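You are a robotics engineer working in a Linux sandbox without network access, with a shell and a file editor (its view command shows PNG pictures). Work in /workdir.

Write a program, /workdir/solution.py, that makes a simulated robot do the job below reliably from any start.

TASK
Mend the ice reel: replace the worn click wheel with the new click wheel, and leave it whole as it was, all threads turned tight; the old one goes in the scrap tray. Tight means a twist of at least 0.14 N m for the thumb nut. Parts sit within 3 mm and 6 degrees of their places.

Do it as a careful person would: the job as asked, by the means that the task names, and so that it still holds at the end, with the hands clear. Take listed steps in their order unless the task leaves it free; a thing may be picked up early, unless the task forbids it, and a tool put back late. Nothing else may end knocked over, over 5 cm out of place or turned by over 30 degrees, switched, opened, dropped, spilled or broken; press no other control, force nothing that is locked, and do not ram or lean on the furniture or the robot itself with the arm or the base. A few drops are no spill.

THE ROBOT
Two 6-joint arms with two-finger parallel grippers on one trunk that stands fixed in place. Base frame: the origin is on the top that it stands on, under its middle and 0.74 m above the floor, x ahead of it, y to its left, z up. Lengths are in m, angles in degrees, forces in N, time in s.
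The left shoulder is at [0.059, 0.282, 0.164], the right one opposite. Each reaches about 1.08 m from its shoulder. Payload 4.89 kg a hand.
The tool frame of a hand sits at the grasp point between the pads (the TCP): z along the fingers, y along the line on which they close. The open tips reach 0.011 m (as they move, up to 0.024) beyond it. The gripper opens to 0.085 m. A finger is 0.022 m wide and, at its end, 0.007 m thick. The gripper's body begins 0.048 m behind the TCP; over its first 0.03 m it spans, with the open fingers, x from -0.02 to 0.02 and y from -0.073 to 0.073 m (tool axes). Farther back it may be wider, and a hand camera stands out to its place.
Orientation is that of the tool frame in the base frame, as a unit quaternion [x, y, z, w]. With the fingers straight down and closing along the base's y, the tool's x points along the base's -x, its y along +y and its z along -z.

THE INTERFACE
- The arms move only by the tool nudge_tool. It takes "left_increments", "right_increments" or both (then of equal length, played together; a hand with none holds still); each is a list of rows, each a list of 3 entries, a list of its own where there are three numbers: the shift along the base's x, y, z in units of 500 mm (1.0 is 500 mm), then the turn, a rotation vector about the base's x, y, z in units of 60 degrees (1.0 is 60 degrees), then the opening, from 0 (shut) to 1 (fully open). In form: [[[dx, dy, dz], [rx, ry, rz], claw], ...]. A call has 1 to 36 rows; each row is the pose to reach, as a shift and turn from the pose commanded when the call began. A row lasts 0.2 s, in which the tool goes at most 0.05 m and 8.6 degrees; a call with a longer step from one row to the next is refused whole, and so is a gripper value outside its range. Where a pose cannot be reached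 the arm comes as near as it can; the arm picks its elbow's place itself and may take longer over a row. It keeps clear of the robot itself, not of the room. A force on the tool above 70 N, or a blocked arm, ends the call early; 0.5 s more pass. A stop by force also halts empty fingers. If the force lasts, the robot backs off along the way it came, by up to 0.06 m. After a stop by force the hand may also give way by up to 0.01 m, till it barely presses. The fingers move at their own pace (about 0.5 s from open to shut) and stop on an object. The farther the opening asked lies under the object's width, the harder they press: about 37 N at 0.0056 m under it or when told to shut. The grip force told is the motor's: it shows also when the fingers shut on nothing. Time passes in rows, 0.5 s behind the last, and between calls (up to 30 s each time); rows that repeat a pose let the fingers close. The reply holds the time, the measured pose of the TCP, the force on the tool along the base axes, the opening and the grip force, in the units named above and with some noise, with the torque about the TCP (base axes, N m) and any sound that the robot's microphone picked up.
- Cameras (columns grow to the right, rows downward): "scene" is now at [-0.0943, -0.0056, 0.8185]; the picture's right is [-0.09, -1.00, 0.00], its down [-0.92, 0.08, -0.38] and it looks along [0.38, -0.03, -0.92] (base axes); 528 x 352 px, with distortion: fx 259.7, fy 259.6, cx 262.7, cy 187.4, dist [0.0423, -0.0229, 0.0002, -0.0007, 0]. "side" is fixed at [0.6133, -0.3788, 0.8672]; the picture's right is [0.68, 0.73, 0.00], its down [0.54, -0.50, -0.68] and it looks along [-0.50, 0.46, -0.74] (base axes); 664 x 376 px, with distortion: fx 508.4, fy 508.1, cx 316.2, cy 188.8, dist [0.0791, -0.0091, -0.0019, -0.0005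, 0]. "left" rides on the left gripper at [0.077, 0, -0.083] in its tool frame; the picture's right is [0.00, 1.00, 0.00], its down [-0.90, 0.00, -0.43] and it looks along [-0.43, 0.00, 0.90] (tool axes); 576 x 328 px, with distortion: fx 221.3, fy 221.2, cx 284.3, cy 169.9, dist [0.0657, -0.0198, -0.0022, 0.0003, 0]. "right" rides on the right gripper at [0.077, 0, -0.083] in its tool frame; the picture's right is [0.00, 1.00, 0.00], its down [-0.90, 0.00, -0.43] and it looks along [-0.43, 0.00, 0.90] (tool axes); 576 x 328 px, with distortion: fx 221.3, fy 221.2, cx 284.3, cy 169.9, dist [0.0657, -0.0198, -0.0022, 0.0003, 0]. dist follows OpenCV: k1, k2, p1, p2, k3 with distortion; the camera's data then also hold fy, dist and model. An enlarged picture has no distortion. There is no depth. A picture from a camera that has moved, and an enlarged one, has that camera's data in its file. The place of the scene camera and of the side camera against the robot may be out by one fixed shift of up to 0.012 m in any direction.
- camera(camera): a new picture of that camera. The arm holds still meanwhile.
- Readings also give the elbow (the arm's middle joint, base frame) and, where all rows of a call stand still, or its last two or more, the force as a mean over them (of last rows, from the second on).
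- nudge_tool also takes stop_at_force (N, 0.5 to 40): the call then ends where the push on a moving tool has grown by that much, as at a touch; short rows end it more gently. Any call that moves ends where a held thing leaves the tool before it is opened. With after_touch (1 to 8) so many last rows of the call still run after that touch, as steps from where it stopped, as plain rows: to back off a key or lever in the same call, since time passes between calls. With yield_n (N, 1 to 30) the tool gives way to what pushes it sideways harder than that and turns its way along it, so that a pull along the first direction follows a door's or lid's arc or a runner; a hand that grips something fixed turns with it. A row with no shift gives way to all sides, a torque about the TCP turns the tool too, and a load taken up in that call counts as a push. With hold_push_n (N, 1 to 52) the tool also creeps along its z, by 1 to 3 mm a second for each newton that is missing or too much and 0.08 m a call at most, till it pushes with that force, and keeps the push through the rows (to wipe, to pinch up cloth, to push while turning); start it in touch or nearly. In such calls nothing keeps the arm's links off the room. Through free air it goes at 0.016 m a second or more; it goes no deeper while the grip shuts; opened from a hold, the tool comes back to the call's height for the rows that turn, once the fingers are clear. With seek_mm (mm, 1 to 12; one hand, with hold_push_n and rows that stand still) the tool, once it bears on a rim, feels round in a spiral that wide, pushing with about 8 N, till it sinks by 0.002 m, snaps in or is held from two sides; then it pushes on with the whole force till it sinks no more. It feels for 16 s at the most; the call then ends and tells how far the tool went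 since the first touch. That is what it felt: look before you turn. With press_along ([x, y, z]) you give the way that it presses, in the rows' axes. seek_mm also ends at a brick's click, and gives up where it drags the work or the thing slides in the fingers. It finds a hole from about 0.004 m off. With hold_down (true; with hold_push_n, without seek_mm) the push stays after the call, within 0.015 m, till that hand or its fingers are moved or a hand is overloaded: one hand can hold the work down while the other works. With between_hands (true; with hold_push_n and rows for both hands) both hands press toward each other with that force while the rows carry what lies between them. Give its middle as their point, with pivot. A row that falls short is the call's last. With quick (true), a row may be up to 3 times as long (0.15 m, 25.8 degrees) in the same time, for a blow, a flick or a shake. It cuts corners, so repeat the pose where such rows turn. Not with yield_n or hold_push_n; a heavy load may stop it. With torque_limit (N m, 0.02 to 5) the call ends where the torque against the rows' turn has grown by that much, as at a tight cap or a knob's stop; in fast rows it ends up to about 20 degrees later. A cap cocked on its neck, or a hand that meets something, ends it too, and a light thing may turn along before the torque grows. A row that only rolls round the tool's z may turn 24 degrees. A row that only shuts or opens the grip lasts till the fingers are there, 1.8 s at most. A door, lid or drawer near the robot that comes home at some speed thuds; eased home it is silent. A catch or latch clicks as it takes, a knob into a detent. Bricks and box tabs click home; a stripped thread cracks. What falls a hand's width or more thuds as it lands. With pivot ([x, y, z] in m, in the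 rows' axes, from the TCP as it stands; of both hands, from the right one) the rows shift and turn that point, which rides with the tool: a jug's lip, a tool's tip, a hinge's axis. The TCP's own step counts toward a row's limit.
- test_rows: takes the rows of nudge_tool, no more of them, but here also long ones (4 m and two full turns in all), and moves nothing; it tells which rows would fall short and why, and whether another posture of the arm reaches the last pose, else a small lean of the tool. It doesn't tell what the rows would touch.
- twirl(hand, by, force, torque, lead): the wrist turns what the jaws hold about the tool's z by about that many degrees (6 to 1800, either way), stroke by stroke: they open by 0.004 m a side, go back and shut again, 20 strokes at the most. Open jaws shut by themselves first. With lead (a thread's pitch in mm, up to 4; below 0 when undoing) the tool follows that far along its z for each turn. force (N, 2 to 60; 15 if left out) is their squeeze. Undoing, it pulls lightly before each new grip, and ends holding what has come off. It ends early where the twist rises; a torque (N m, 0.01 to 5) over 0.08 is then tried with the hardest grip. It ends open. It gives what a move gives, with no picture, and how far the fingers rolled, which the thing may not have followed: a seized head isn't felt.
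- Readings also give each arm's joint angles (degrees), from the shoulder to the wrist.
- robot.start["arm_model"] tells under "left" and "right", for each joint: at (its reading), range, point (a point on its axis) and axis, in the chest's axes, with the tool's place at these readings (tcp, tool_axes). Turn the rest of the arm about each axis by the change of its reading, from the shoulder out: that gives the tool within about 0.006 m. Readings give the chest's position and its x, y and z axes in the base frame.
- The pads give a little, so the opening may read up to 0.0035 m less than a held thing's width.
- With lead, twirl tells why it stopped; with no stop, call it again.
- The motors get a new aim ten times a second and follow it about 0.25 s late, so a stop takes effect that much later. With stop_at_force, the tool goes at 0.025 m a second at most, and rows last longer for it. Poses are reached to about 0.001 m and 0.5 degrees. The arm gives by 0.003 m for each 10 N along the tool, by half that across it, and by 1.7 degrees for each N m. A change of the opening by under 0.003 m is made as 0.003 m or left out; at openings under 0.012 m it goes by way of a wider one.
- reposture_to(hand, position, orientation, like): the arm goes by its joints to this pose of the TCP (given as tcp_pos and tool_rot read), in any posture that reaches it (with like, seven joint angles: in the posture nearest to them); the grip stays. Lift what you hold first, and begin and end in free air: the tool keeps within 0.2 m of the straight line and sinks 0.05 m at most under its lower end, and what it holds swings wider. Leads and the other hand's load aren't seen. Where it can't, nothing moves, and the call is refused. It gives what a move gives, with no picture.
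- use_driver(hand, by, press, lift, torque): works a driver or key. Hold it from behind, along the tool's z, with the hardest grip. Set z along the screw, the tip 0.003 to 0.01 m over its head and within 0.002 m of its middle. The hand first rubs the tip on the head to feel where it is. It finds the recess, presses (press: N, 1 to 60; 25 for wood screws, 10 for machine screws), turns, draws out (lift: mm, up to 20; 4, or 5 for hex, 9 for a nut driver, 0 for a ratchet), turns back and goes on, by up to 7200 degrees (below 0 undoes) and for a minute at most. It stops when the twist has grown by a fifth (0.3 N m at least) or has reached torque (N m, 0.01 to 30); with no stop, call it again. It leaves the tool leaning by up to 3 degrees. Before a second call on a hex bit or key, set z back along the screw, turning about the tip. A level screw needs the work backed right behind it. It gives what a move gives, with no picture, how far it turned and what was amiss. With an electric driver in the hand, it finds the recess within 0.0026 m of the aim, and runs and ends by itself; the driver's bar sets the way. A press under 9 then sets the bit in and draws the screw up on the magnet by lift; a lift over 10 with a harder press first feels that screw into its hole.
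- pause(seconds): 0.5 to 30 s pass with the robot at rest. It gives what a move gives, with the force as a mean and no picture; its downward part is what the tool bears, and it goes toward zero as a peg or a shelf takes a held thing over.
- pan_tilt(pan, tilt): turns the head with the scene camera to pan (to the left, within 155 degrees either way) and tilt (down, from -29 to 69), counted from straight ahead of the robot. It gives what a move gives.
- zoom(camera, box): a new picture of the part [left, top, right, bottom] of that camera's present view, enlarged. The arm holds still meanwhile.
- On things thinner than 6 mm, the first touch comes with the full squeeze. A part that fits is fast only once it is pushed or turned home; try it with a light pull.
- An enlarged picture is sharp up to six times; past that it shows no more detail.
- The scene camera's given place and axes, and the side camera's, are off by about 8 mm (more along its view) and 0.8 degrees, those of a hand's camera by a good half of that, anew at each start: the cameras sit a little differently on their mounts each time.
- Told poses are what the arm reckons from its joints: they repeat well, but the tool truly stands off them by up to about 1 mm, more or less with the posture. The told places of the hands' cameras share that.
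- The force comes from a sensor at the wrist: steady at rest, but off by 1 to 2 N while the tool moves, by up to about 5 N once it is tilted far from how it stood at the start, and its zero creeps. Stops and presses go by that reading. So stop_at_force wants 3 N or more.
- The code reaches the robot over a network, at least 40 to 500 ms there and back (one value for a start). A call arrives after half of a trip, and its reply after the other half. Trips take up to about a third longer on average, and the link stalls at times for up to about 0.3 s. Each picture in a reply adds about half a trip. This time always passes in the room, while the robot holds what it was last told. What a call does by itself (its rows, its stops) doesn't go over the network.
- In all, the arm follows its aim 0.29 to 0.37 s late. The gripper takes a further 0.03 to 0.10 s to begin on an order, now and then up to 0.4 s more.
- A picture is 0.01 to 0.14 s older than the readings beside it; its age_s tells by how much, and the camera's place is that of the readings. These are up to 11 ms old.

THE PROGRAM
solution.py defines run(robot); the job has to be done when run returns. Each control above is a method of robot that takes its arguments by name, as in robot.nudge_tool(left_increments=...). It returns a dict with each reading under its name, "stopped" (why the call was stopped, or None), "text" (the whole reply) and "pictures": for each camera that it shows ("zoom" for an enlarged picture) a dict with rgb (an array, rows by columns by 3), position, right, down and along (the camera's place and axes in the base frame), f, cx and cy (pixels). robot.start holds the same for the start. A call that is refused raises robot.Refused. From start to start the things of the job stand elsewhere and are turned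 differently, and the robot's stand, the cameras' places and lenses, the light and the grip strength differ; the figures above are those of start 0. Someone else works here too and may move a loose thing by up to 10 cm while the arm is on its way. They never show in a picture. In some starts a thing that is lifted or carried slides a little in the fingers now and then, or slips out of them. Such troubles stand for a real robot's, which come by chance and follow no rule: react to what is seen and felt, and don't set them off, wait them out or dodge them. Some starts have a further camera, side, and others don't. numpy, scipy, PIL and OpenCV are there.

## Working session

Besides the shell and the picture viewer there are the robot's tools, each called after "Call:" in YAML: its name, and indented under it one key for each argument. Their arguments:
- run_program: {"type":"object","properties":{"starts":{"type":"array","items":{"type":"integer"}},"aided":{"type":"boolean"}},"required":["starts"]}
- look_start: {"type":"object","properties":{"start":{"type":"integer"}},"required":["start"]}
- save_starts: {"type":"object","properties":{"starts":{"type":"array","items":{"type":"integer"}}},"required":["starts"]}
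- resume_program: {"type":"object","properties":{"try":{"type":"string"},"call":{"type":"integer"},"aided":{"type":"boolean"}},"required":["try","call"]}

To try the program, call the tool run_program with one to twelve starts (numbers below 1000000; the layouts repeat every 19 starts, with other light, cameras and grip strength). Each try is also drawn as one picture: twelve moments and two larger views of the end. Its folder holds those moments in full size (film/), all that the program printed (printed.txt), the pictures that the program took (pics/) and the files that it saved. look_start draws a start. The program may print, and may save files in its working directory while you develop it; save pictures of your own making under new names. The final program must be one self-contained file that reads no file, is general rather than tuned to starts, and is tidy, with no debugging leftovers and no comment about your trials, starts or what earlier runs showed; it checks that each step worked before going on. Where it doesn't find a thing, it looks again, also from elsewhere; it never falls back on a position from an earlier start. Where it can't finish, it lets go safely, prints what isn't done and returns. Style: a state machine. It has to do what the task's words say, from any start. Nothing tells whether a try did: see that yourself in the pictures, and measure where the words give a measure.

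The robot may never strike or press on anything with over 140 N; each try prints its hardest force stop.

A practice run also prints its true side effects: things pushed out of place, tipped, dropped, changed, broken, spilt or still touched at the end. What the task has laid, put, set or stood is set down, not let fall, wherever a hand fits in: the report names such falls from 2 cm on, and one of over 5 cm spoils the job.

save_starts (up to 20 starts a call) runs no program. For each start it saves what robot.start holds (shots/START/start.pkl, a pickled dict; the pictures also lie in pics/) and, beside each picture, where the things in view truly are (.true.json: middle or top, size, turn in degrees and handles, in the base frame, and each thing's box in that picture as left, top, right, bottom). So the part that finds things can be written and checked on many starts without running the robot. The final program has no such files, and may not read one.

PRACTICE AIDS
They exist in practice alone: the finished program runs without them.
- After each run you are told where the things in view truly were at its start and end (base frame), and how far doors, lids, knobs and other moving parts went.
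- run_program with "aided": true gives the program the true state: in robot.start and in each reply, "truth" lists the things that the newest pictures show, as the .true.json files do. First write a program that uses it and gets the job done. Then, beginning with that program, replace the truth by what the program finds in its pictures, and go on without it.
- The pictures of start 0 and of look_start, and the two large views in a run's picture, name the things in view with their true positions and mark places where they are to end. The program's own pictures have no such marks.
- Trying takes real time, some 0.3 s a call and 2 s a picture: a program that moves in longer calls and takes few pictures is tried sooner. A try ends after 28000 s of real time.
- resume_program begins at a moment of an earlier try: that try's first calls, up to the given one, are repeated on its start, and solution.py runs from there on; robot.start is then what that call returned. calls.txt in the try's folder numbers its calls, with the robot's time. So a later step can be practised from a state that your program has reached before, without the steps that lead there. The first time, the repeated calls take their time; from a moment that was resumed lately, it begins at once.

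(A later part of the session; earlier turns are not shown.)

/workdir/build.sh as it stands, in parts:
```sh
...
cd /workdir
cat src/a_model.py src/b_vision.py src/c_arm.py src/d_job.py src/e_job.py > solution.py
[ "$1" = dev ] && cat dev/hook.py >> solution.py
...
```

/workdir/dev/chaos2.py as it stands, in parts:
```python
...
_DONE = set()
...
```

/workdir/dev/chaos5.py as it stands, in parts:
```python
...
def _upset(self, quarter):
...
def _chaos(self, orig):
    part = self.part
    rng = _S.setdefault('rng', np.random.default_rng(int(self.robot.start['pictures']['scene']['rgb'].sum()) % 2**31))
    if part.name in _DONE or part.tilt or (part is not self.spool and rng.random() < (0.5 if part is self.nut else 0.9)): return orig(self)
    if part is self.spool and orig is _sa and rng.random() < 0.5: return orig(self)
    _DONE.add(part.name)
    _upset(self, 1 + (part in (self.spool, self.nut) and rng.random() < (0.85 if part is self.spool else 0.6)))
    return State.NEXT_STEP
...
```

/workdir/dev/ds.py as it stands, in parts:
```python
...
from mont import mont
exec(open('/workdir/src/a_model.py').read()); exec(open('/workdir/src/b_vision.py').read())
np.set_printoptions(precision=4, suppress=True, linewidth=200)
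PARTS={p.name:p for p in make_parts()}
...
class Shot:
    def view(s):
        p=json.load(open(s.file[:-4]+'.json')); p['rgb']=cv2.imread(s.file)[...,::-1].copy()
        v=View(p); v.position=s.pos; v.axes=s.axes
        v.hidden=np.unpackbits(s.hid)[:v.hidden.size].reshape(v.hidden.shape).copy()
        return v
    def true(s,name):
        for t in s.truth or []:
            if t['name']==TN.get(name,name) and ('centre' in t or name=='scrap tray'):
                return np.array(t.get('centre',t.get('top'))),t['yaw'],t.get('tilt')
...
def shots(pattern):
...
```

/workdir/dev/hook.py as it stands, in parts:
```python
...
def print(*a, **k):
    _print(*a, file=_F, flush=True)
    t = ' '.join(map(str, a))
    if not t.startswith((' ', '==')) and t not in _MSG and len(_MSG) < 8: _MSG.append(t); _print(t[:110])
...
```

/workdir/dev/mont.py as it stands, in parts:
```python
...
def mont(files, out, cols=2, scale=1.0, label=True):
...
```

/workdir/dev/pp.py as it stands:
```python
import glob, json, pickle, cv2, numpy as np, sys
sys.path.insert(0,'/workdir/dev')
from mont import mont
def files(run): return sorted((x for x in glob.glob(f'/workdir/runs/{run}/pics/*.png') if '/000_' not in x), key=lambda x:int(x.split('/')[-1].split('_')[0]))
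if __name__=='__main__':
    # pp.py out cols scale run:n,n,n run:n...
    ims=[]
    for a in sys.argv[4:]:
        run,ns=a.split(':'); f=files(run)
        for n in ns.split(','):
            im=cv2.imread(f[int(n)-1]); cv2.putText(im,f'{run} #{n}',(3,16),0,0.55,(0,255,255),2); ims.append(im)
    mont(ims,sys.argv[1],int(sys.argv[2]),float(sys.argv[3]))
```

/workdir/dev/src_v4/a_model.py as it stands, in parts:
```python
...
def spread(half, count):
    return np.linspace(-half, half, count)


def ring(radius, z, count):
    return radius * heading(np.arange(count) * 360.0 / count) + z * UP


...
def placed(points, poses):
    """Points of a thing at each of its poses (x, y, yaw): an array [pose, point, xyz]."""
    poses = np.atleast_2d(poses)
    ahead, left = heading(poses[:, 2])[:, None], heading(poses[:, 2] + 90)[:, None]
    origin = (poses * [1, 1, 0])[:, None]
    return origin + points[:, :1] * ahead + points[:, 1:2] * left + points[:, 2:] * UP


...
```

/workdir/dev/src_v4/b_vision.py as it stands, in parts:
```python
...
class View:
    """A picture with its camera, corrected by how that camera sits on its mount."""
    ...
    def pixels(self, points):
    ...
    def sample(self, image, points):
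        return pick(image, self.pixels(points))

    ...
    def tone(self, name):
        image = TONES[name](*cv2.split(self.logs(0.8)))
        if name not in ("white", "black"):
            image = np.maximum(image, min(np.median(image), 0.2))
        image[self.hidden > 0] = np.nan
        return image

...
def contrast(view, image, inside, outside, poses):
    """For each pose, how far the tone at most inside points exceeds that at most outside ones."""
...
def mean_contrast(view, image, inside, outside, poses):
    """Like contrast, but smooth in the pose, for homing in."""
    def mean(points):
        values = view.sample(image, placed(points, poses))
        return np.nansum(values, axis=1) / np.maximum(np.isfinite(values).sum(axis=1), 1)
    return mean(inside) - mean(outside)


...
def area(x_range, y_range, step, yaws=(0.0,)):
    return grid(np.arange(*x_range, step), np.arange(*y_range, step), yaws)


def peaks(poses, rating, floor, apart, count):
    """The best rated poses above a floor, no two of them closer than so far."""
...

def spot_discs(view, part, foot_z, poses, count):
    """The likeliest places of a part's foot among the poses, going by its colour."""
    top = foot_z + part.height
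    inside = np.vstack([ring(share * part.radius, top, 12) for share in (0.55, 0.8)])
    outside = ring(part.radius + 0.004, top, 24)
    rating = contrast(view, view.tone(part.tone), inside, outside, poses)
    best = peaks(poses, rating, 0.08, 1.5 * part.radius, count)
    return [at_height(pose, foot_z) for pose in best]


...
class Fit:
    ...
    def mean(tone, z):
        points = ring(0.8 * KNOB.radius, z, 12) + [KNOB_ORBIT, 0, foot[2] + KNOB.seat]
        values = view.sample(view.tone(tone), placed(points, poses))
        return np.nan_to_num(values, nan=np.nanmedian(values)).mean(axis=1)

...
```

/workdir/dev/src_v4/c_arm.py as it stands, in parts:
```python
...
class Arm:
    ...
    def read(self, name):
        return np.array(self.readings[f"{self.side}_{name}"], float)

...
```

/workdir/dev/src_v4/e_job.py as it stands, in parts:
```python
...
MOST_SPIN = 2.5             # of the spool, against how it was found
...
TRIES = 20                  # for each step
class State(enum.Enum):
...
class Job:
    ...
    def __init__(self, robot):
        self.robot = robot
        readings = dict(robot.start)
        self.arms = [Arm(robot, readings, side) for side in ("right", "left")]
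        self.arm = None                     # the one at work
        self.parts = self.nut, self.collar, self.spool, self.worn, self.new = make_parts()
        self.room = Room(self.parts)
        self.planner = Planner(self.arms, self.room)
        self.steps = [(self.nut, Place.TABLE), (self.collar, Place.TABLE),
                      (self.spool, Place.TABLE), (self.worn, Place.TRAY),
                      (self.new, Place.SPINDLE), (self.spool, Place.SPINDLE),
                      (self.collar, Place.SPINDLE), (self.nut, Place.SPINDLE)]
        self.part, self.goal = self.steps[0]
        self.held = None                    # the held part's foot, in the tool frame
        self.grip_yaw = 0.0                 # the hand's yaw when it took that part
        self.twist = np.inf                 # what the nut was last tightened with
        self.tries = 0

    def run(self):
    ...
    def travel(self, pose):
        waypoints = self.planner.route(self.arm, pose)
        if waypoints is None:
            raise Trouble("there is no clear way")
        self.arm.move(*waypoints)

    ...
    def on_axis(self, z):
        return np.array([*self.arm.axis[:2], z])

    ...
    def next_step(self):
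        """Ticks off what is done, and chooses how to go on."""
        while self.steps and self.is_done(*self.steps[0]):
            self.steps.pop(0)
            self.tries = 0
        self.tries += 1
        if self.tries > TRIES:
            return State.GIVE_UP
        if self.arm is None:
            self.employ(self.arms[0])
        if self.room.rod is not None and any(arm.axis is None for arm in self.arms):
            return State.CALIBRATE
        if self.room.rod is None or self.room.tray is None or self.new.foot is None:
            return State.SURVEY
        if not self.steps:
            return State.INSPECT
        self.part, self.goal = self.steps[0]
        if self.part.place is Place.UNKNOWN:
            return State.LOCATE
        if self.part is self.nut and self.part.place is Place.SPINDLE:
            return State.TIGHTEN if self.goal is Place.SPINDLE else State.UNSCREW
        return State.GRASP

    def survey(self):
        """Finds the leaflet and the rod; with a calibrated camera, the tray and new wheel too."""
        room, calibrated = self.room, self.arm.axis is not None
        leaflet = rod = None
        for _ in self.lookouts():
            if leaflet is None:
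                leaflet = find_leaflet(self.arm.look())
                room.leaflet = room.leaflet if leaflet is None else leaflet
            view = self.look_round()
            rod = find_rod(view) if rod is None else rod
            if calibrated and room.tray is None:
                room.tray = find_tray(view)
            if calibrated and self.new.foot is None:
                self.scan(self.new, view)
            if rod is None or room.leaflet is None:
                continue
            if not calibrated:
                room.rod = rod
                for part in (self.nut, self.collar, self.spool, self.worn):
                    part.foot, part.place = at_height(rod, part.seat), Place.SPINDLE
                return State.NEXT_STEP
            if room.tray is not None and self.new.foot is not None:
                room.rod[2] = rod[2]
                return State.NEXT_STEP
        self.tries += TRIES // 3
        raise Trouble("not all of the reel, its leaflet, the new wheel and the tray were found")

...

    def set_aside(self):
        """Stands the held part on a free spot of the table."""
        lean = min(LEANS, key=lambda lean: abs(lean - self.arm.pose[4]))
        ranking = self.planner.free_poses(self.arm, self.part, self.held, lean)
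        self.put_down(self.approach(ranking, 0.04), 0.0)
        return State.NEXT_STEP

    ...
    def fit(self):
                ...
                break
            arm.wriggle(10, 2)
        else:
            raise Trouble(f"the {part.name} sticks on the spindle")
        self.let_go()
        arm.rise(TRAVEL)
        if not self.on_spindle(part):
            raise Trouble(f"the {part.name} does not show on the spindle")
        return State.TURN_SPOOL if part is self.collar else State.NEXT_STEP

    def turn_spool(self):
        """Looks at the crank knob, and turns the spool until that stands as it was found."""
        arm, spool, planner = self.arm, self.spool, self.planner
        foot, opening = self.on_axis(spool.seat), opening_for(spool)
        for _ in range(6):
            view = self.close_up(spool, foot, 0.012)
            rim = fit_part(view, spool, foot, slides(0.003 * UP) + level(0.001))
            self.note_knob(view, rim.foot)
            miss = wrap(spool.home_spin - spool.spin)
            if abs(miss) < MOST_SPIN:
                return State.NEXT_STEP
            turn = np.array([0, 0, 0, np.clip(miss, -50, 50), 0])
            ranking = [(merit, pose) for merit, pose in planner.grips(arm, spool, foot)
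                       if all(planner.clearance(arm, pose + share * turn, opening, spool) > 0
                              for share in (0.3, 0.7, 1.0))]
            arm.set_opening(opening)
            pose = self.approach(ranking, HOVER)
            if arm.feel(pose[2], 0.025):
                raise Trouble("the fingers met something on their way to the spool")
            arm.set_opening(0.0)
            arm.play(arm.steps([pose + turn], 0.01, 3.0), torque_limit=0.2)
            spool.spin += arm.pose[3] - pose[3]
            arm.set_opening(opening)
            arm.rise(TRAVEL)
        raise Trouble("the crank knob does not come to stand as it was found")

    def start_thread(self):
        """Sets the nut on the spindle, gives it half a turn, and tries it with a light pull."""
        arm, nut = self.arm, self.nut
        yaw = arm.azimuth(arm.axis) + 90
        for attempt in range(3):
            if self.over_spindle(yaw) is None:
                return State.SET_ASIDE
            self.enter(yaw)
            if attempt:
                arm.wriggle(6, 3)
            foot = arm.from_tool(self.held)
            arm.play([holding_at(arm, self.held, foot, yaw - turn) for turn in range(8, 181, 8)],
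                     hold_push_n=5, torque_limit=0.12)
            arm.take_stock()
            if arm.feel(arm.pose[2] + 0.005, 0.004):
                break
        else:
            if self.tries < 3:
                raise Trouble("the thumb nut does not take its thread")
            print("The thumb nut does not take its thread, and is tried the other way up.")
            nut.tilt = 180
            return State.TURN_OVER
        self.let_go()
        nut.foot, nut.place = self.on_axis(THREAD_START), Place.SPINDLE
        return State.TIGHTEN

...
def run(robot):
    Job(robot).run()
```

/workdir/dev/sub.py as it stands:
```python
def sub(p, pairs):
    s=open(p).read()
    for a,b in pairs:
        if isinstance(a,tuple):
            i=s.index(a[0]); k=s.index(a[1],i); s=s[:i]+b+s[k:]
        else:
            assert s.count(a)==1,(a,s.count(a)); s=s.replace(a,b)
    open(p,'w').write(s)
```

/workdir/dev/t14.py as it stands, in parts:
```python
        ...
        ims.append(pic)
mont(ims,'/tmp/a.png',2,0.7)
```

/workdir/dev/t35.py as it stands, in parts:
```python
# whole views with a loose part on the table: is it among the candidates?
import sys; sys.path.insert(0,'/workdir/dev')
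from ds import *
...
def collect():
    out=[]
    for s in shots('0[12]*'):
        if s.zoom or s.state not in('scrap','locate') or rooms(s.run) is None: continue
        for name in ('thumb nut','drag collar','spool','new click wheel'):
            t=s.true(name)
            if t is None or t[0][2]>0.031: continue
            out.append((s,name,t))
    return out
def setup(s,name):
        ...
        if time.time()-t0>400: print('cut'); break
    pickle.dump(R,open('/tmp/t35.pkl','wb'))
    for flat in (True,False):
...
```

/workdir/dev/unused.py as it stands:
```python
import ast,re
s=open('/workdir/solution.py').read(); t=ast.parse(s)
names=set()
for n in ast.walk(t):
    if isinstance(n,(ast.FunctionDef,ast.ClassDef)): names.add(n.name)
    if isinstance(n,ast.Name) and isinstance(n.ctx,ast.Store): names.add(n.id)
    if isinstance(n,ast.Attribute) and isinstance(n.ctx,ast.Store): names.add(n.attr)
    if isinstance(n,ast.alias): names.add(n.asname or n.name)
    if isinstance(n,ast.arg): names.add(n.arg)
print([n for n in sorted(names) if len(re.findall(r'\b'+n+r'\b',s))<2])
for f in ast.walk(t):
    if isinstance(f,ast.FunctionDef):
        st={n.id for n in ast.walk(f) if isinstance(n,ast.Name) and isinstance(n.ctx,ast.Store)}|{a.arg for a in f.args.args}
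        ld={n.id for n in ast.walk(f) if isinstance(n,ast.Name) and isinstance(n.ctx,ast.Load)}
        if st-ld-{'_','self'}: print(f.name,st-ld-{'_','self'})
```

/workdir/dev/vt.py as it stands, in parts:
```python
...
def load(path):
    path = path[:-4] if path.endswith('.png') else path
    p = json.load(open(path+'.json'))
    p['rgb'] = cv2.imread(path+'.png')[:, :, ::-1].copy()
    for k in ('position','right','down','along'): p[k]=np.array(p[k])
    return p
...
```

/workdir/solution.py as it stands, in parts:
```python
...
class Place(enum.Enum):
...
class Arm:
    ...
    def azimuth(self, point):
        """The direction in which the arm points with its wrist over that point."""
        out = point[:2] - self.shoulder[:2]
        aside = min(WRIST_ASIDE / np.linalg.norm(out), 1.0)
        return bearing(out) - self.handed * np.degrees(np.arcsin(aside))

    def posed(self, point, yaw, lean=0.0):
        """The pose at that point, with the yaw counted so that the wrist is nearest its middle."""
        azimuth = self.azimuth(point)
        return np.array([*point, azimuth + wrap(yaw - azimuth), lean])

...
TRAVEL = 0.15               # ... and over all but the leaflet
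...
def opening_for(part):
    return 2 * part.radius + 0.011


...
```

```bash
cd /workdir && cat > dev/t36.py <<'E'
import sys; sys.path.insert(0,'/workdir/dev')
from t35 import *
R=pickle.load(open('/tmp/t35.pkl','rb'))
keys={(r[0],r[1]):r for r in R}
A=[a for a in collect() if a[1]=='thumb nut' and (a[0].run,a[0].n) in keys]
pickle.dump([(a[0].run,a[0].n) for a in A],open('/tmp/t36.pkl','wb'))
ims=[]
for s,name,t in A:
    r=keys[(s.run,s.n)]
    if r[4]<5: continue
    v=s.view(); px=v.pixels(t[0]).astype(int)
    im=cv2.copyMakeBorder(cv2.imread(s.file),40,40,40,40,0)[px[1]:px[1]+80,px[0]:px[0]+80]
    im=cv2.resize(im,None,fx=2.2,fy=2.2,interpolation=cv2.INTER_CUBIC); cv2.putText(im,f'{s.run[4:]} #{s.n} {r[4]} t{r[3]}',(2,12),0,0.38,(0,255,255),1); ims.append(im)
mont(ims,'/tmp/a.png',7,1.0)
E
timeout 300 python3 dev/t36.py
```

```text
(no output)
```

View /tmp/a.png

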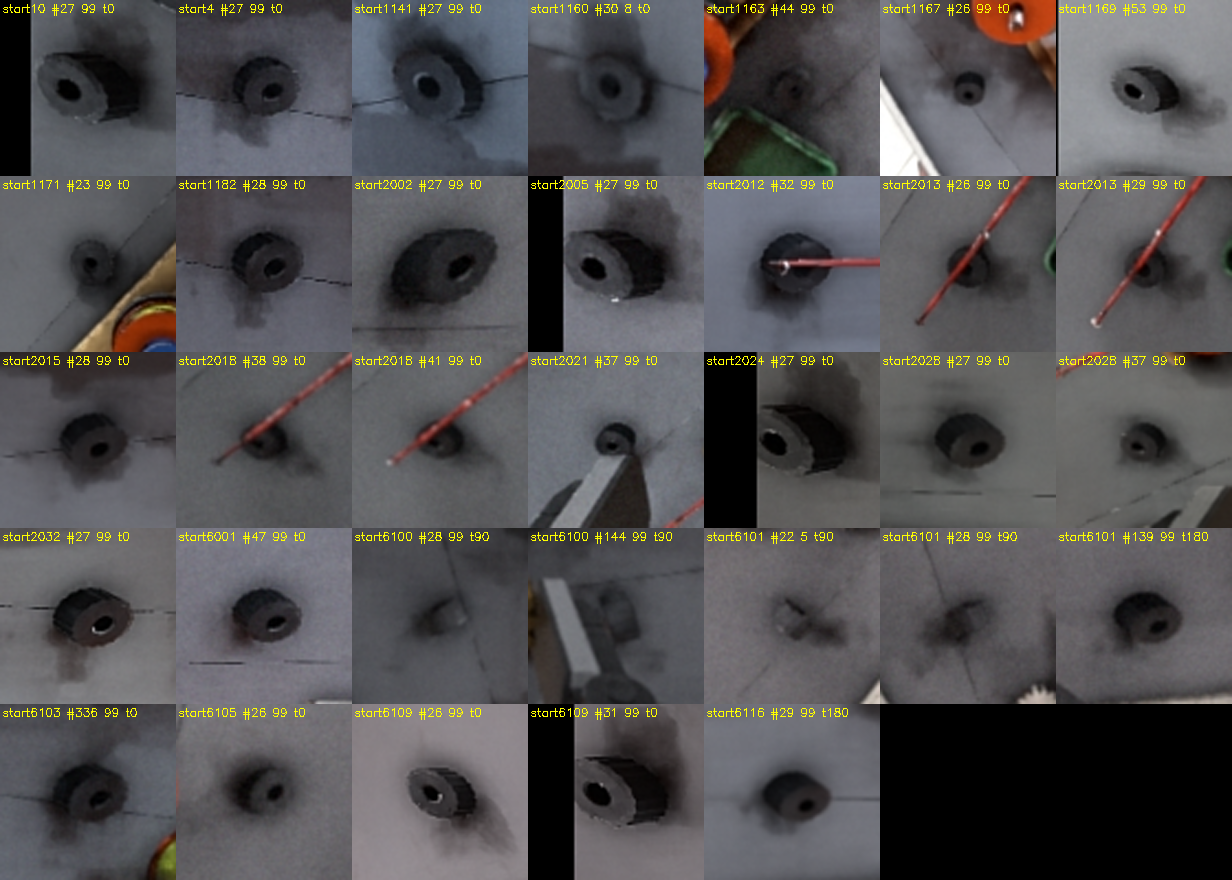

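```bash
cd /workdir && cat > dev/t37.py <<'E'
import sys; sys.path.insert(0,'/workdir/dev')
from t35 import *
def cases():
    A=[a for a in collect() if a[1]=='thumb nut']
    seen={}; out=[]
    for s,name,t in A:
        v=s.view(); px=v.pixels(t[0]); h,w=v.hidden.shape
        if not(12<px[0]<w-12 and 12<px[1]<h-12) or v.hidden[int(px[1]),int(px[0])]: continue
        k=(s.run,s.state); seen[k]=seen.get(k,0)+1
        if seen[k]>(5 if s.state=='locate' else 1): continue
        v,part,room,spots=setup(s,name)
        p=v.pixels(spots); ok=(p[:,0]>0)&(p[:,0]<w)&(p[:,1]>0)&(p[:,1]<h)
        out.append(dict(run=s.run,n=s.n,pic=v.picture,pos=v.position,axes=v.axes,hid=np.packbits(v.hidden),spots=spots[ok].astype(np.float32),t=t))
    return out
C=cases(); print(len(C), sum((c['t'][2] or 0) in (0,180) for c in C)); pickle.dump(C,open('/tmp/nutcases.pkl','wb'))
E
time timeout 500 python3 dev/t37.py
cat > dev/t38.py <<'E'
import sys; sys.path.insert(0,'/workdir/dev')
from ds import *
import time
C=pickle.load(open('/tmp/nutcases.pkl','rb')); part=PARTS['thumb nut']
def view(c):
    v=View(c['pic']); v.position=c['pos']; v.axes=c['axes']; v.hidden=np.unpackbits(c['hid'])[:v.hidden.size].reshape(v.hidden.shape).copy(); return v
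def feats(c):
    v=view(c); im=v.tone('black'); P=c['spots'].astype(float); R,H=part.radius,part.height
    def S(pts): return v.sample(im,placed(pts,P))
    out={}
    chunks=np.array_split(P,len(P)//20000+1)
    def S(pts): return np.vstack([v.sample(im,placed(pts,ch)) for ch in chunks])
    out['bore']=S(ring(0.0015,H,4)); out['face']=S(ring(0.65*R,H,12)); out['foot']=S(ring(R,0.002,12)); out['far']=S(ring(2.0*R,0.0,16))
    return {k:x.astype(np.float16) for k,x in out.items()}
def rank(c,r,count=12):
    feet=peaks(c['spots'].astype(float),np.nan_to_num(r.astype(float),nan=-9),-1,1.5*part.radius,count)
    return next((i for i,f in enumerate(feet) if np.linalg.norm((f-c['t'][0])[:2])<0.007),99)
import warnings; warnings.simplefilter('ignore')
res={}
for c in C:
    f={k:x.astype(np.float32) for k,x in feats(c).items()}
    m={k:x.mean(axis=1) for k,x in f.items()}
    fmax=np.sort(f['face'],axis=1)[:,-2]; farmed=np.median(f['far'],axis=1); farq=np.sort(f['far'],axis=1)[:,-4]
    V={'bore-face':m['bore']-m['face'],'bore-fmax':m['bore']-fmax,'bore-far':m['bore']-m['far'],'bore-farq':m['bore']-farq,
       'min(bore-fmax,foot-far)':np.minimum(m['bore']-fmax,m['foot']-m['far']),
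       'min(bore-fmax,bore-farq)':np.minimum(m['bore']-fmax,m['bore']-farq),
       'bore-fmax+foot-farq':m['bore']-fmax+m['foot']-farq,
       'foot-farq':m['foot']-farq,
       'bore+foot-2farq':m['bore']+m['foot']-2*farq,
       'bore+face+foot-3farq':m['bore']+m['face']+m['foot']-3*farq}
    for k,r in V.items(): res.setdefault(k,[]).append(rank(c,r))
flat=np.array([(c['t'][2] or 0) in (0,180) for c in C])
for k,r in res.items():
    r=np.array(r); print(f'{k:28}',*[f'| top1 {(x<1).mean():.2f} top3 {(x<3).mean():.2f} top5 {(x<5).mean():.2f}' for x in (r[flat],r[~flat])])
E
time timeout 400 python3 dev/t38.py
```

```text
136 100
bore-face                    | top1 0.10 top3 0.45 top5 0.63 | top1 0.00 top3 0.00 top5 0.00
bore-fmax                    | top1 0.17 top3 0.75 top5 0.93 | top1 0.00 top3 0.00 top5 0.00
bore-far                     | top1 0.51 top3 0.82 top5 0.87 | top1 0.00 top3 0.06 top5 0.06
bore-farq                    | top1 0.61 top3 0.90 top5 0.96 | top1 0.11 top3 0.19 top5 0.19
min(bore-fmax,foot-far)      | top1 0.92 top3 0.93 top5 0.93 | top1 0.00 top3 0.11 top5 0.11
min(bore-fmax,bore-farq)     | top1 0.45 top3 0.91 top5 0.95 | top1 0.00 top3 0.00 top5 0.08
bore-fmax+foot-farq          | top1 0.76 top3 0.95 top5 0.97 | top1 0.08 top3 0.19 top5 0.25
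foot-farq                    | top1 0.67 top3 0.78 top5 0.79 | top1 0.25 top3 0.47 top5 0.53
bore+foot-2farq              | top1 0.75 top3 0.93 top5 0.95 | top1 0.03 top3 0.19 top5 0.22
bore+face+foot-3farq         | top1 0.66 top3 0.83 top5 0.85 | top1 0.22 top3 0.44 top5 0.47
real	0m38.303s
user	1m3.723s
sys	0m1.829s

real	1m14.388s
user	1m9.203s
sys	0m6.610s
```

```bash
cd /workdir && cat > dev/t39.py <<'E'
import sys; sys.path.insert(0,'/workdir/dev')
from ds import *
C=pickle.load(open('/tmp/nutcases.pkl','rb')); part=PARTS['thumb nut']
def view(c):
    v=View(c['pic']); v.position=c['pos']; v.axes=c['axes']; v.hidden=np.unpackbits(c['hid'])[:v.hidden.size].reshape(v.hidden.shape).copy(); return v
def rank(c,r,count=12):
    feet=peaks(c['spots'].astype(float),r.astype(float),-1,1.5*part.radius,count)
    i=next((i for i,f in enumerate(feet) if np.linalg.norm((f-c['t'][0])[:2])<0.007),99)
    return i, (r[(c['spots']==feet[i].astype(np.float32)).all(axis=1)][0] if i<99 else np.nan)
res={}; R,H=part.radius,part.height
for c in C:
    if (c['t'][2] or 0) not in (0,180): continue
    v=view(c); im=v.tone('black'); P=c['spots'].astype(float)
    bore=contrast(v,im,ring(0.0015,H,4),ring(0.65*R,H,12),P)
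    foot=contrast(v,im,ring(R,0.002,12),ring(R+0.010,0,16),P)
    both=contrast(v,im,ring(0.0015,H,4),np.vstack([ring(0.65*R,H,12),ring(R+0.010,0,16)]),P)
    mfoot=mean_contrast(v,im,ring(R,0.002,12),ring(R+0.010,0,16),P)
    V={'bore':bore,'bore+foot':bore+foot,'both':both,'both+foot':both+foot,'min(bore,mfoot)':np.minimum(bore,mfoot),'min(bore,2mfoot)':np.minimum(bore,2*mfoot),'bore+mfoot':bore+mfoot,'min(bore,foot)':np.minimum(bore,foot)}
    for k,r in V.items(): res.setdefault(k,[]).append(rank(c,r))
for k,r in res.items():
    r=np.array(r); x=r[:,0]; print(f'{k:20} top1 {(x<1).mean():.2f} top3 {(x<3).mean():.2f} top5 {(x<5).mean():.2f}', 'rating pct', np.nanpercentile(r[:,1],[0,5,20,50]).round(2))
E
time timeout 500 python3 dev/t39.py
```

```text
Traceback (most recent call last):
  File "/workdir/dev/t39.py", line 17, in <module>
    mfoot=mean_contrast(v,im,ring(R,0.002,12),ring(R+0.010,0,16),P)
  File "<string>", line 114, in mean_contrast
  File "<string>", line 112, in mean
  File "<string>", line 62, in sample
  File "<string>", line 24, in pick
cv2.error: OpenCV(4.12.0) /io/opencv/modules/imgproc/src/imgwarp.cpp:1713: error: (-215:Assertion failed) dst.cols < SHRT_MAX && dst.rows < SHRT_MAX && src.cols < SHRT_MAX && src.rows < SHRT_MAX in function 'remap'


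real	0m5.602s
user	0m5.119s
sys	0m0.752s
```

```bash
cd /workdir && sed -i 's/mfoot=mean_contrast(v,im,ring(R,0.002,12),ring(R+0.010,0,16),P)/mfoot=np.concatenate([mean_contrast(v,im,ring(R,0.002,12),ring(R+0.010,0,16),Q) for Q in np.array_split(P,5)])/' dev/t39.py && time timeout 500 python3 dev/t39.py
```

```text
bore                 top1 0.12 top3 0.49 top5 0.72 rating pct [0.28 0.37 0.49 0.68]
bore+foot            top1 0.74 top3 0.93 top5 0.96 rating pct [0.25 0.49 0.68 0.94]
both                 top1 0.25 top3 0.69 top5 0.82 rating pct [0.39 0.49 0.62 0.77]
both+foot            top1 0.74 top3 0.93 top5 0.95 rating pct [0.32 0.66 0.85 1.1 ]
min(bore,mfoot)      top1 0.82 top3 0.91 top5 0.93 rating pct [0.21 0.29 0.37 0.48]
min(bore,2mfoot)     top1 0.73 top3 0.87 top5 0.91 rating pct [0.22 0.34 0.46 0.66]
bore+mfoot           top1 0.49 top3 0.83 top5 0.94 rating pct [0.53 0.68 0.82 1.12]
min(bore,foot)       top1 0.85 top3 0.94 top5 0.94 rating pct [0.04 0.17 0.23 0.36]
real	2m10.800s
user	1m58.780s
sys	0m14.763s
```

```bash
cd /workdir && python3 - <<'E'
import sys; sys.path.insert(0,'dev')
from sub import sub
sub('src/b_vision.py',[('''    top = foot_z + part.height
    inside = np.vstack([ring(share * part.radius, top, 12) for share in (0.55, 0.8)])
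    outside = ring(part.radius + 0.004, top, 24)
    rating = contrast(view, view.tone(part.tone), inside, outside, poses)
    best = peaks(poses, rating, 0.08, 1.5 * part.radius, count)
''','''    image, radius, top = view.tone(part.tone), part.radius, foot_z + part.height
    face = np.vstack([ring(share * radius, top, 12) for share in (0.55, 0.8)])
    if part.tone == "black":                # its face may shine, but its bore and foot stay dark
        rating = (contrast(view, image, ring(0.0015, top, 4), face, poses)
                  + contrast(view, image, ring(radius, foot_z + 0.002, 12),
                             ring(radius + 0.01, foot_z, 16), poses))
    else:
        rating = contrast(view, image, face, ring(radius + 0.004, top, 24), poses)
    best = peaks(poses, rating, 0.08, 1.5 * radius, count)
''')])
E
cat > dev/t40.py <<'E'
import sys; sys.path.insert(0,'/workdir/dev')
from ds import *
import re
new_spot=spot_discs
src=open('/workdir/dev/src_v4/b_vision.py').read()
exec(re.search(r'def spot_discs.*?\n\n\n',src,re.S).group(0).replace('def spot_discs','def old_spot'))
part=PARTS['thumb nut']
C=pickle.load(open('/tmp/nutcases.pkl','rb'))
def view(c):
    v=View(c['pic']); v.position=c['pos']; v.axes=c['axes']; v.hidden=np.unpackbits(c['hid'])[:v.hidden.size].reshape(v.hidden.shape).copy(); return v
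def rk(feet,t,tol): return next((i for i,f in enumerate(feet) if np.linalg.norm((f-t)[:2])<tol),99)
x=np.array([rk(new_spot(view(c),part,0.0,c['spots'].astype(float),5),c['t'][0],0.007) for c in C if (c['t'][2] or 0) in (0,180)])
print('whole',len(x),(x<1).mean(),(x<3).mean(),(x<5).mean(),flush=True)
R=[]
for s in shots('0[12]*'):
    if not s.zoom or s.state not in('grasp','set_aside','locate'): continue
    if not any(c['fn']=='spot_discs' and 'thumb nut' in [a for a in c['a'] if isinstance(a,str)] for c in s.calls): continue
    t=s.true('thumb nut')
    if t is None or t[0][2]>0.012 or t[2] not in(0,180): continue
    v=s.view(); px=v.pixels(t[0]); h,w=v.hidden.shape
    if not(0.15*w<px[0]<0.85*w and 0.2*h<px[1]<0.8*h): continue
    places=area(t[0][0]+spread(0.025,2),t[0][1]+spread(0.025,2),0.0015)
    R.append((s.run,s.n,rk(old_spot(v,part,0.0,places,2),t[0],0.005),rk(new_spot(v,part,0.0,places,2),t[0],0.005)))
r=np.array([x[2:] for x in R]); print('zoom',len(r),'old',(r[:,0]<2).mean(),'new',(r[:,1]<2).mean(), [x for x in R if x[3]>1])
E
time timeout 550 python3 dev/t40.py
```

```text
whole 100 0.76 0.93 0.95
zoom 232 old 0.8146551724137931 new 0.9224137931034483 [('011_start0', 28, 0, 99), ('011_start0', 54, 0, 99), ('011_start5', 20, 0, 99), ('011_start5', 69, 0, 99), ('011_start7', 20, 0, 99), ('011_start7', 50, 0, 99), ('014_start14', 21, 0, 99), ('014_start17', 43, 0, 99), ('015_start1140', 21, 0, 99), ('015_start1140', 38, 0, 99), ('015_start1147', 21, 0, 99), ('015_start1154', 38, 0, 99), ('016_start1163', 134, 0, 99), ('017_start1183', 42, 0, 99), ('017_start1184', 38, 0, 99), ('018_start2005', 39, 0, 99), ('018_start2010', 45, 0, 99), ('020_start2027', 39, 0, 99)]
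real	1m51.495s
user	1m28.605s
sys	0m21.380s
```

```bash
cd /workdir && grep -n "may shine" src/b_vision.py && cat > dev/t41.py <<'E'
import sys; sys.path.insert(0,'/workdir/dev')
from ds import *
part=PARTS['thumb nut']
bad=[('011_start0', 28),('011_start5', 20),('011_start7', 50),('014_start14', 21), ('014_start17', 43), ('015_start1140', 21), ('015_start1147', 21), ('015_start1154', 38), ('016_start1163', 134), ('017_start1183', 42), ('018_start2005', 39), ('020_start2027', 39)]
ims=[]
for run,n in bad:
    s=[s for s in shots(run) if s.n==n][0]; v=s.view(); t=s.true('thumb nut')[0]
    im=v.tone('black'); R,H=part.radius,part.height
    P=area(t[0]+spread(0.004,2),t[1]+spread(0.004,2),0.0015)
    face=np.vstack([ring(sh*R,H,12) for sh in (0.55,0.8)])
    b=contrast(v,im,ring(0.0015,H,4),face,P); f=contrast(v,im,ring(R,0.002,12),ring(R+0.01,0,16),P)
    print(run,n,s.state,'bore',b.max().round(2),'foot',f.max().round(2),'sum',(b+f).max().round(2))
    i=cv2.imread(s.file); i[v.hidden>0]//=2; cv2.putText(i,f'{run} #{n}',(3,16),0,0.55,(0,255,255),2); ims.append(i)
mont(ims,'/tmp/a.png',4,0.55)
E
timeout 300 python3 dev/t41.py
```

```text
143:    if part.tone == "black":                # its face may shine, but its bore and foot stay dark
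011_start0 28 set_aside bore 0.13 foot 0.27 sum 0.38
011_start5 20 set_aside bore 0.05 foot 0.65 sum 0.54
011_start7 50 grasp bore 0.12 foot 0.51 sum 0.44
014_start14 21 set_aside bore 0.14 foot 0.54 sum 0.48
014_start17 43 grasp bore 0.12 foot 0.5 sum 0.34
015_start1140 21 set_aside bore 0.21 foot 0.31 sum 0.45
015_start1147 21 set_aside bore 0.09 foot 0.51 sum 0.5
015_start1154 38 grasp bore 0.15 foot 0.44 sum 0.51
016_start1163 134 grasp bore 0.12 foot 0.14 sum 0.12
017_start1183 42 grasp bore 0.09 foot 0.68 sum 0.62
018_start2005 39 grasp bore 0.21 foot 0.58 sum 0.58
020_start2027 39 grasp bore 0.15 foot 0.58 sum 0.54
```

View /tmp/a.png

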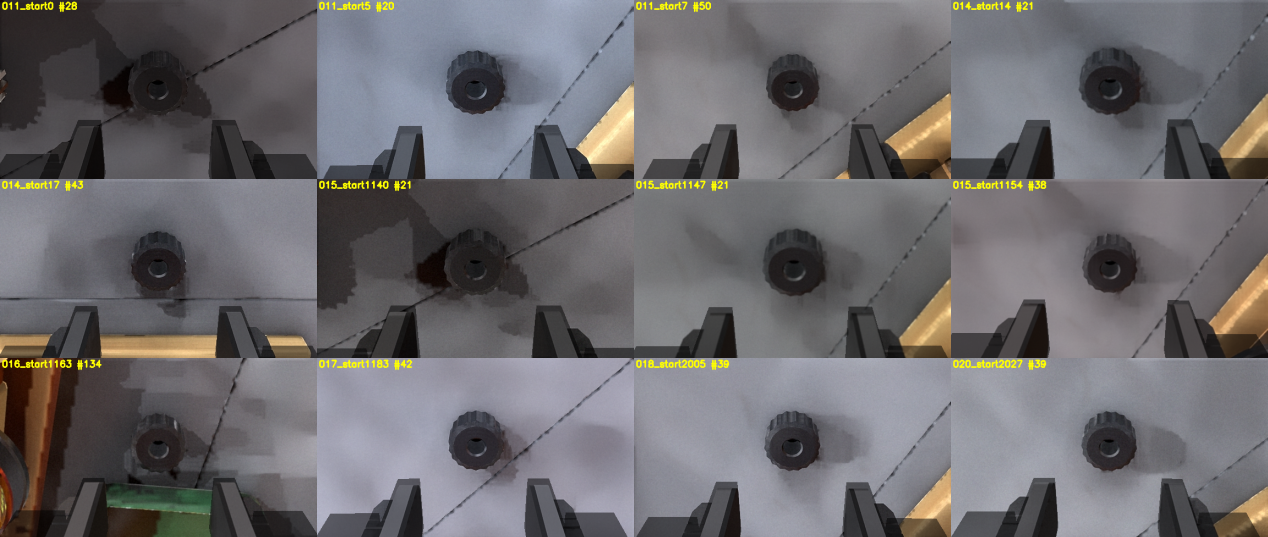

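```bash
cd /workdir && python3 - <<'E'
import sys; sys.path.insert(0,'dev')
from sub import sub
sub('src/b_vision.py',[('''    if part.tone == "black":                # its face may shine, but its bore and foot stay dark
        rating = (contrast(view, image, ring(0.0015, top, 4), face, poses)
                  + contrast(view, image, ring(radius, foot_z + 0.002, 12),
                             ring(radius + 0.01, foot_z, 16), poses))
    else:
        rating = contrast(view, image, face, ring(radius + 0.004, top, 24), poses)
''','''    rating = contrast(view, image, face, ring(radius + 0.004, top, 24), poses)
    if part.tone == "black":                # where its face shines, its bore and foot stay dark
        rating = np.maximum(2 * rating, contrast(view, image, ring(0.0015, top, 4), face, poses))
        rating += contrast(view, image, ring(radius, foot_z + 0.002, 12),
                           ring(radius + 0.01, foot_z, 16), poses)
''')])
E
time timeout 550 python3 dev/t40.py
```

```text
whole 100 0.67 0.86 0.87
zoom 232 old 0.8146551724137931 new 0.9741379310344828 [('011_start0', 28, 0, 99), ('011_start0', 54, 0, 99), ('015_start1140', 21, 0, 99), ('015_start1140', 38, 0, 99), ('019_start2012', 46, 99, 99), ('019_start2018', 46, 99, 99)]
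real	2m36.651s
user	2m3.746s
sys	0m32.563s
```

```bash
cd /workdir && sed -i 's/np.maximum(2 \* rating, contrast/np.maximum(rating, contrast/' src/b_vision.py && time timeout 550 python3 dev/t40.py
```

```text
whole 100 0.71 0.95 0.96
zoom 232 old 0.8146551724137931 new 0.9827586206896551 [('011_start0', 28, 0, 99), ('011_start0', 54, 0, 99), ('016_start1163', 134, 0, 99), ('019_start2018', 46, 99, 99)]
real	3m1.746s
user	2m22.617s
sys	0m38.841s
```

```bash
cd /workdir && python3 - <<'E'
import sys; sys.path.insert(0,'dev')
from sub import sub
sub('src/e_job.py',[
('''        self.twist = np.inf                 # what the nut was last tightened with
''','''        self.twist = np.inf                 # what the nut was last tightened with
        self.knob_checked = False           # since the nut last rubbed on the stack
'''),
('''        if self.part is self.nut and self.part.place is Place.SPINDLE:
            return State.TIGHTEN if self.goal is Place.SPINDLE else State.UNSCREW
        return State.GRASP
''','''        if self.part is not self.nut:
            return State.GRASP
        if self.nut.place is Place.SPINDLE:
            return State.TIGHTEN if self.goal is Place.SPINDLE else State.UNSCREW
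        if self.goal is Place.SPINDLE and not self.knob_checked and self.tries < TRIES // 2:
            return State.TURN_SPOOL
        return State.GRASP
'''),
('''        return State.TURN_SPOOL if part is self.collar else State.NEXT_STEP
''','''        return State.NEXT_STEP
'''),
('''        foot, opening = self.on_axis(spool.seat), opening_for(spool)
        for _ in range(6):
''','''        foot, opening = self.on_axis(spool.seat), opening_for(spool)
        if np.linalg.norm((arm.tcp - foot)[:2]) > 0.02:
            self.travel(arm.posed(self.on_axis(TRAVEL), arm.azimuth(foot)))
        for _ in range(6):
'''),
('''            if abs(miss) < MOST_SPIN:
                return State.NEXT_STEP
''','''            if abs(miss) < MOST_SPIN:
                self.knob_checked = True
                return State.GRASP
'''),
('''        yaw = arm.azimuth(arm.axis) + 90
        for attempt in range(3):
''','''        yaw, self.knob_checked = arm.azimuth(arm.axis) + 90, False
        for attempt in range(3):
'''),
])
E
cat > dev/chaos6.py <<'E'
# practice only: the nut is always turned upside down once, and the program loses its place
_src = None
E
python3 - <<'E'
s=open('/workdir/dev/chaos5.py').read()
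a=s.index("    if part.name in _DONE or part.tilt"); b=s.index("    return State.NEXT_STEP\nJob.set_aside")
s=s[:a]+"    if part.name in _DONE or part.tilt or part is not self.nut: return orig(self)\n    _DONE.add(part.name)\n    _upset(self, 1 + (rng.random() < 0.7))\n"+s[b:]
open('/workdir/dev/chaos6.py','w').write(s)
E
./build.sh && awk 'length>100' solution.py; python3 dev/unused.py
```

```text
1881 solution.py
['calibrate', 'give_up', 'grasp', 'inspect', 'locate', 'next_step', 'recover', 'set_aside', 'start_thread', 'survey', 'turn_over', 'turn_spool', 'unscrew']
```

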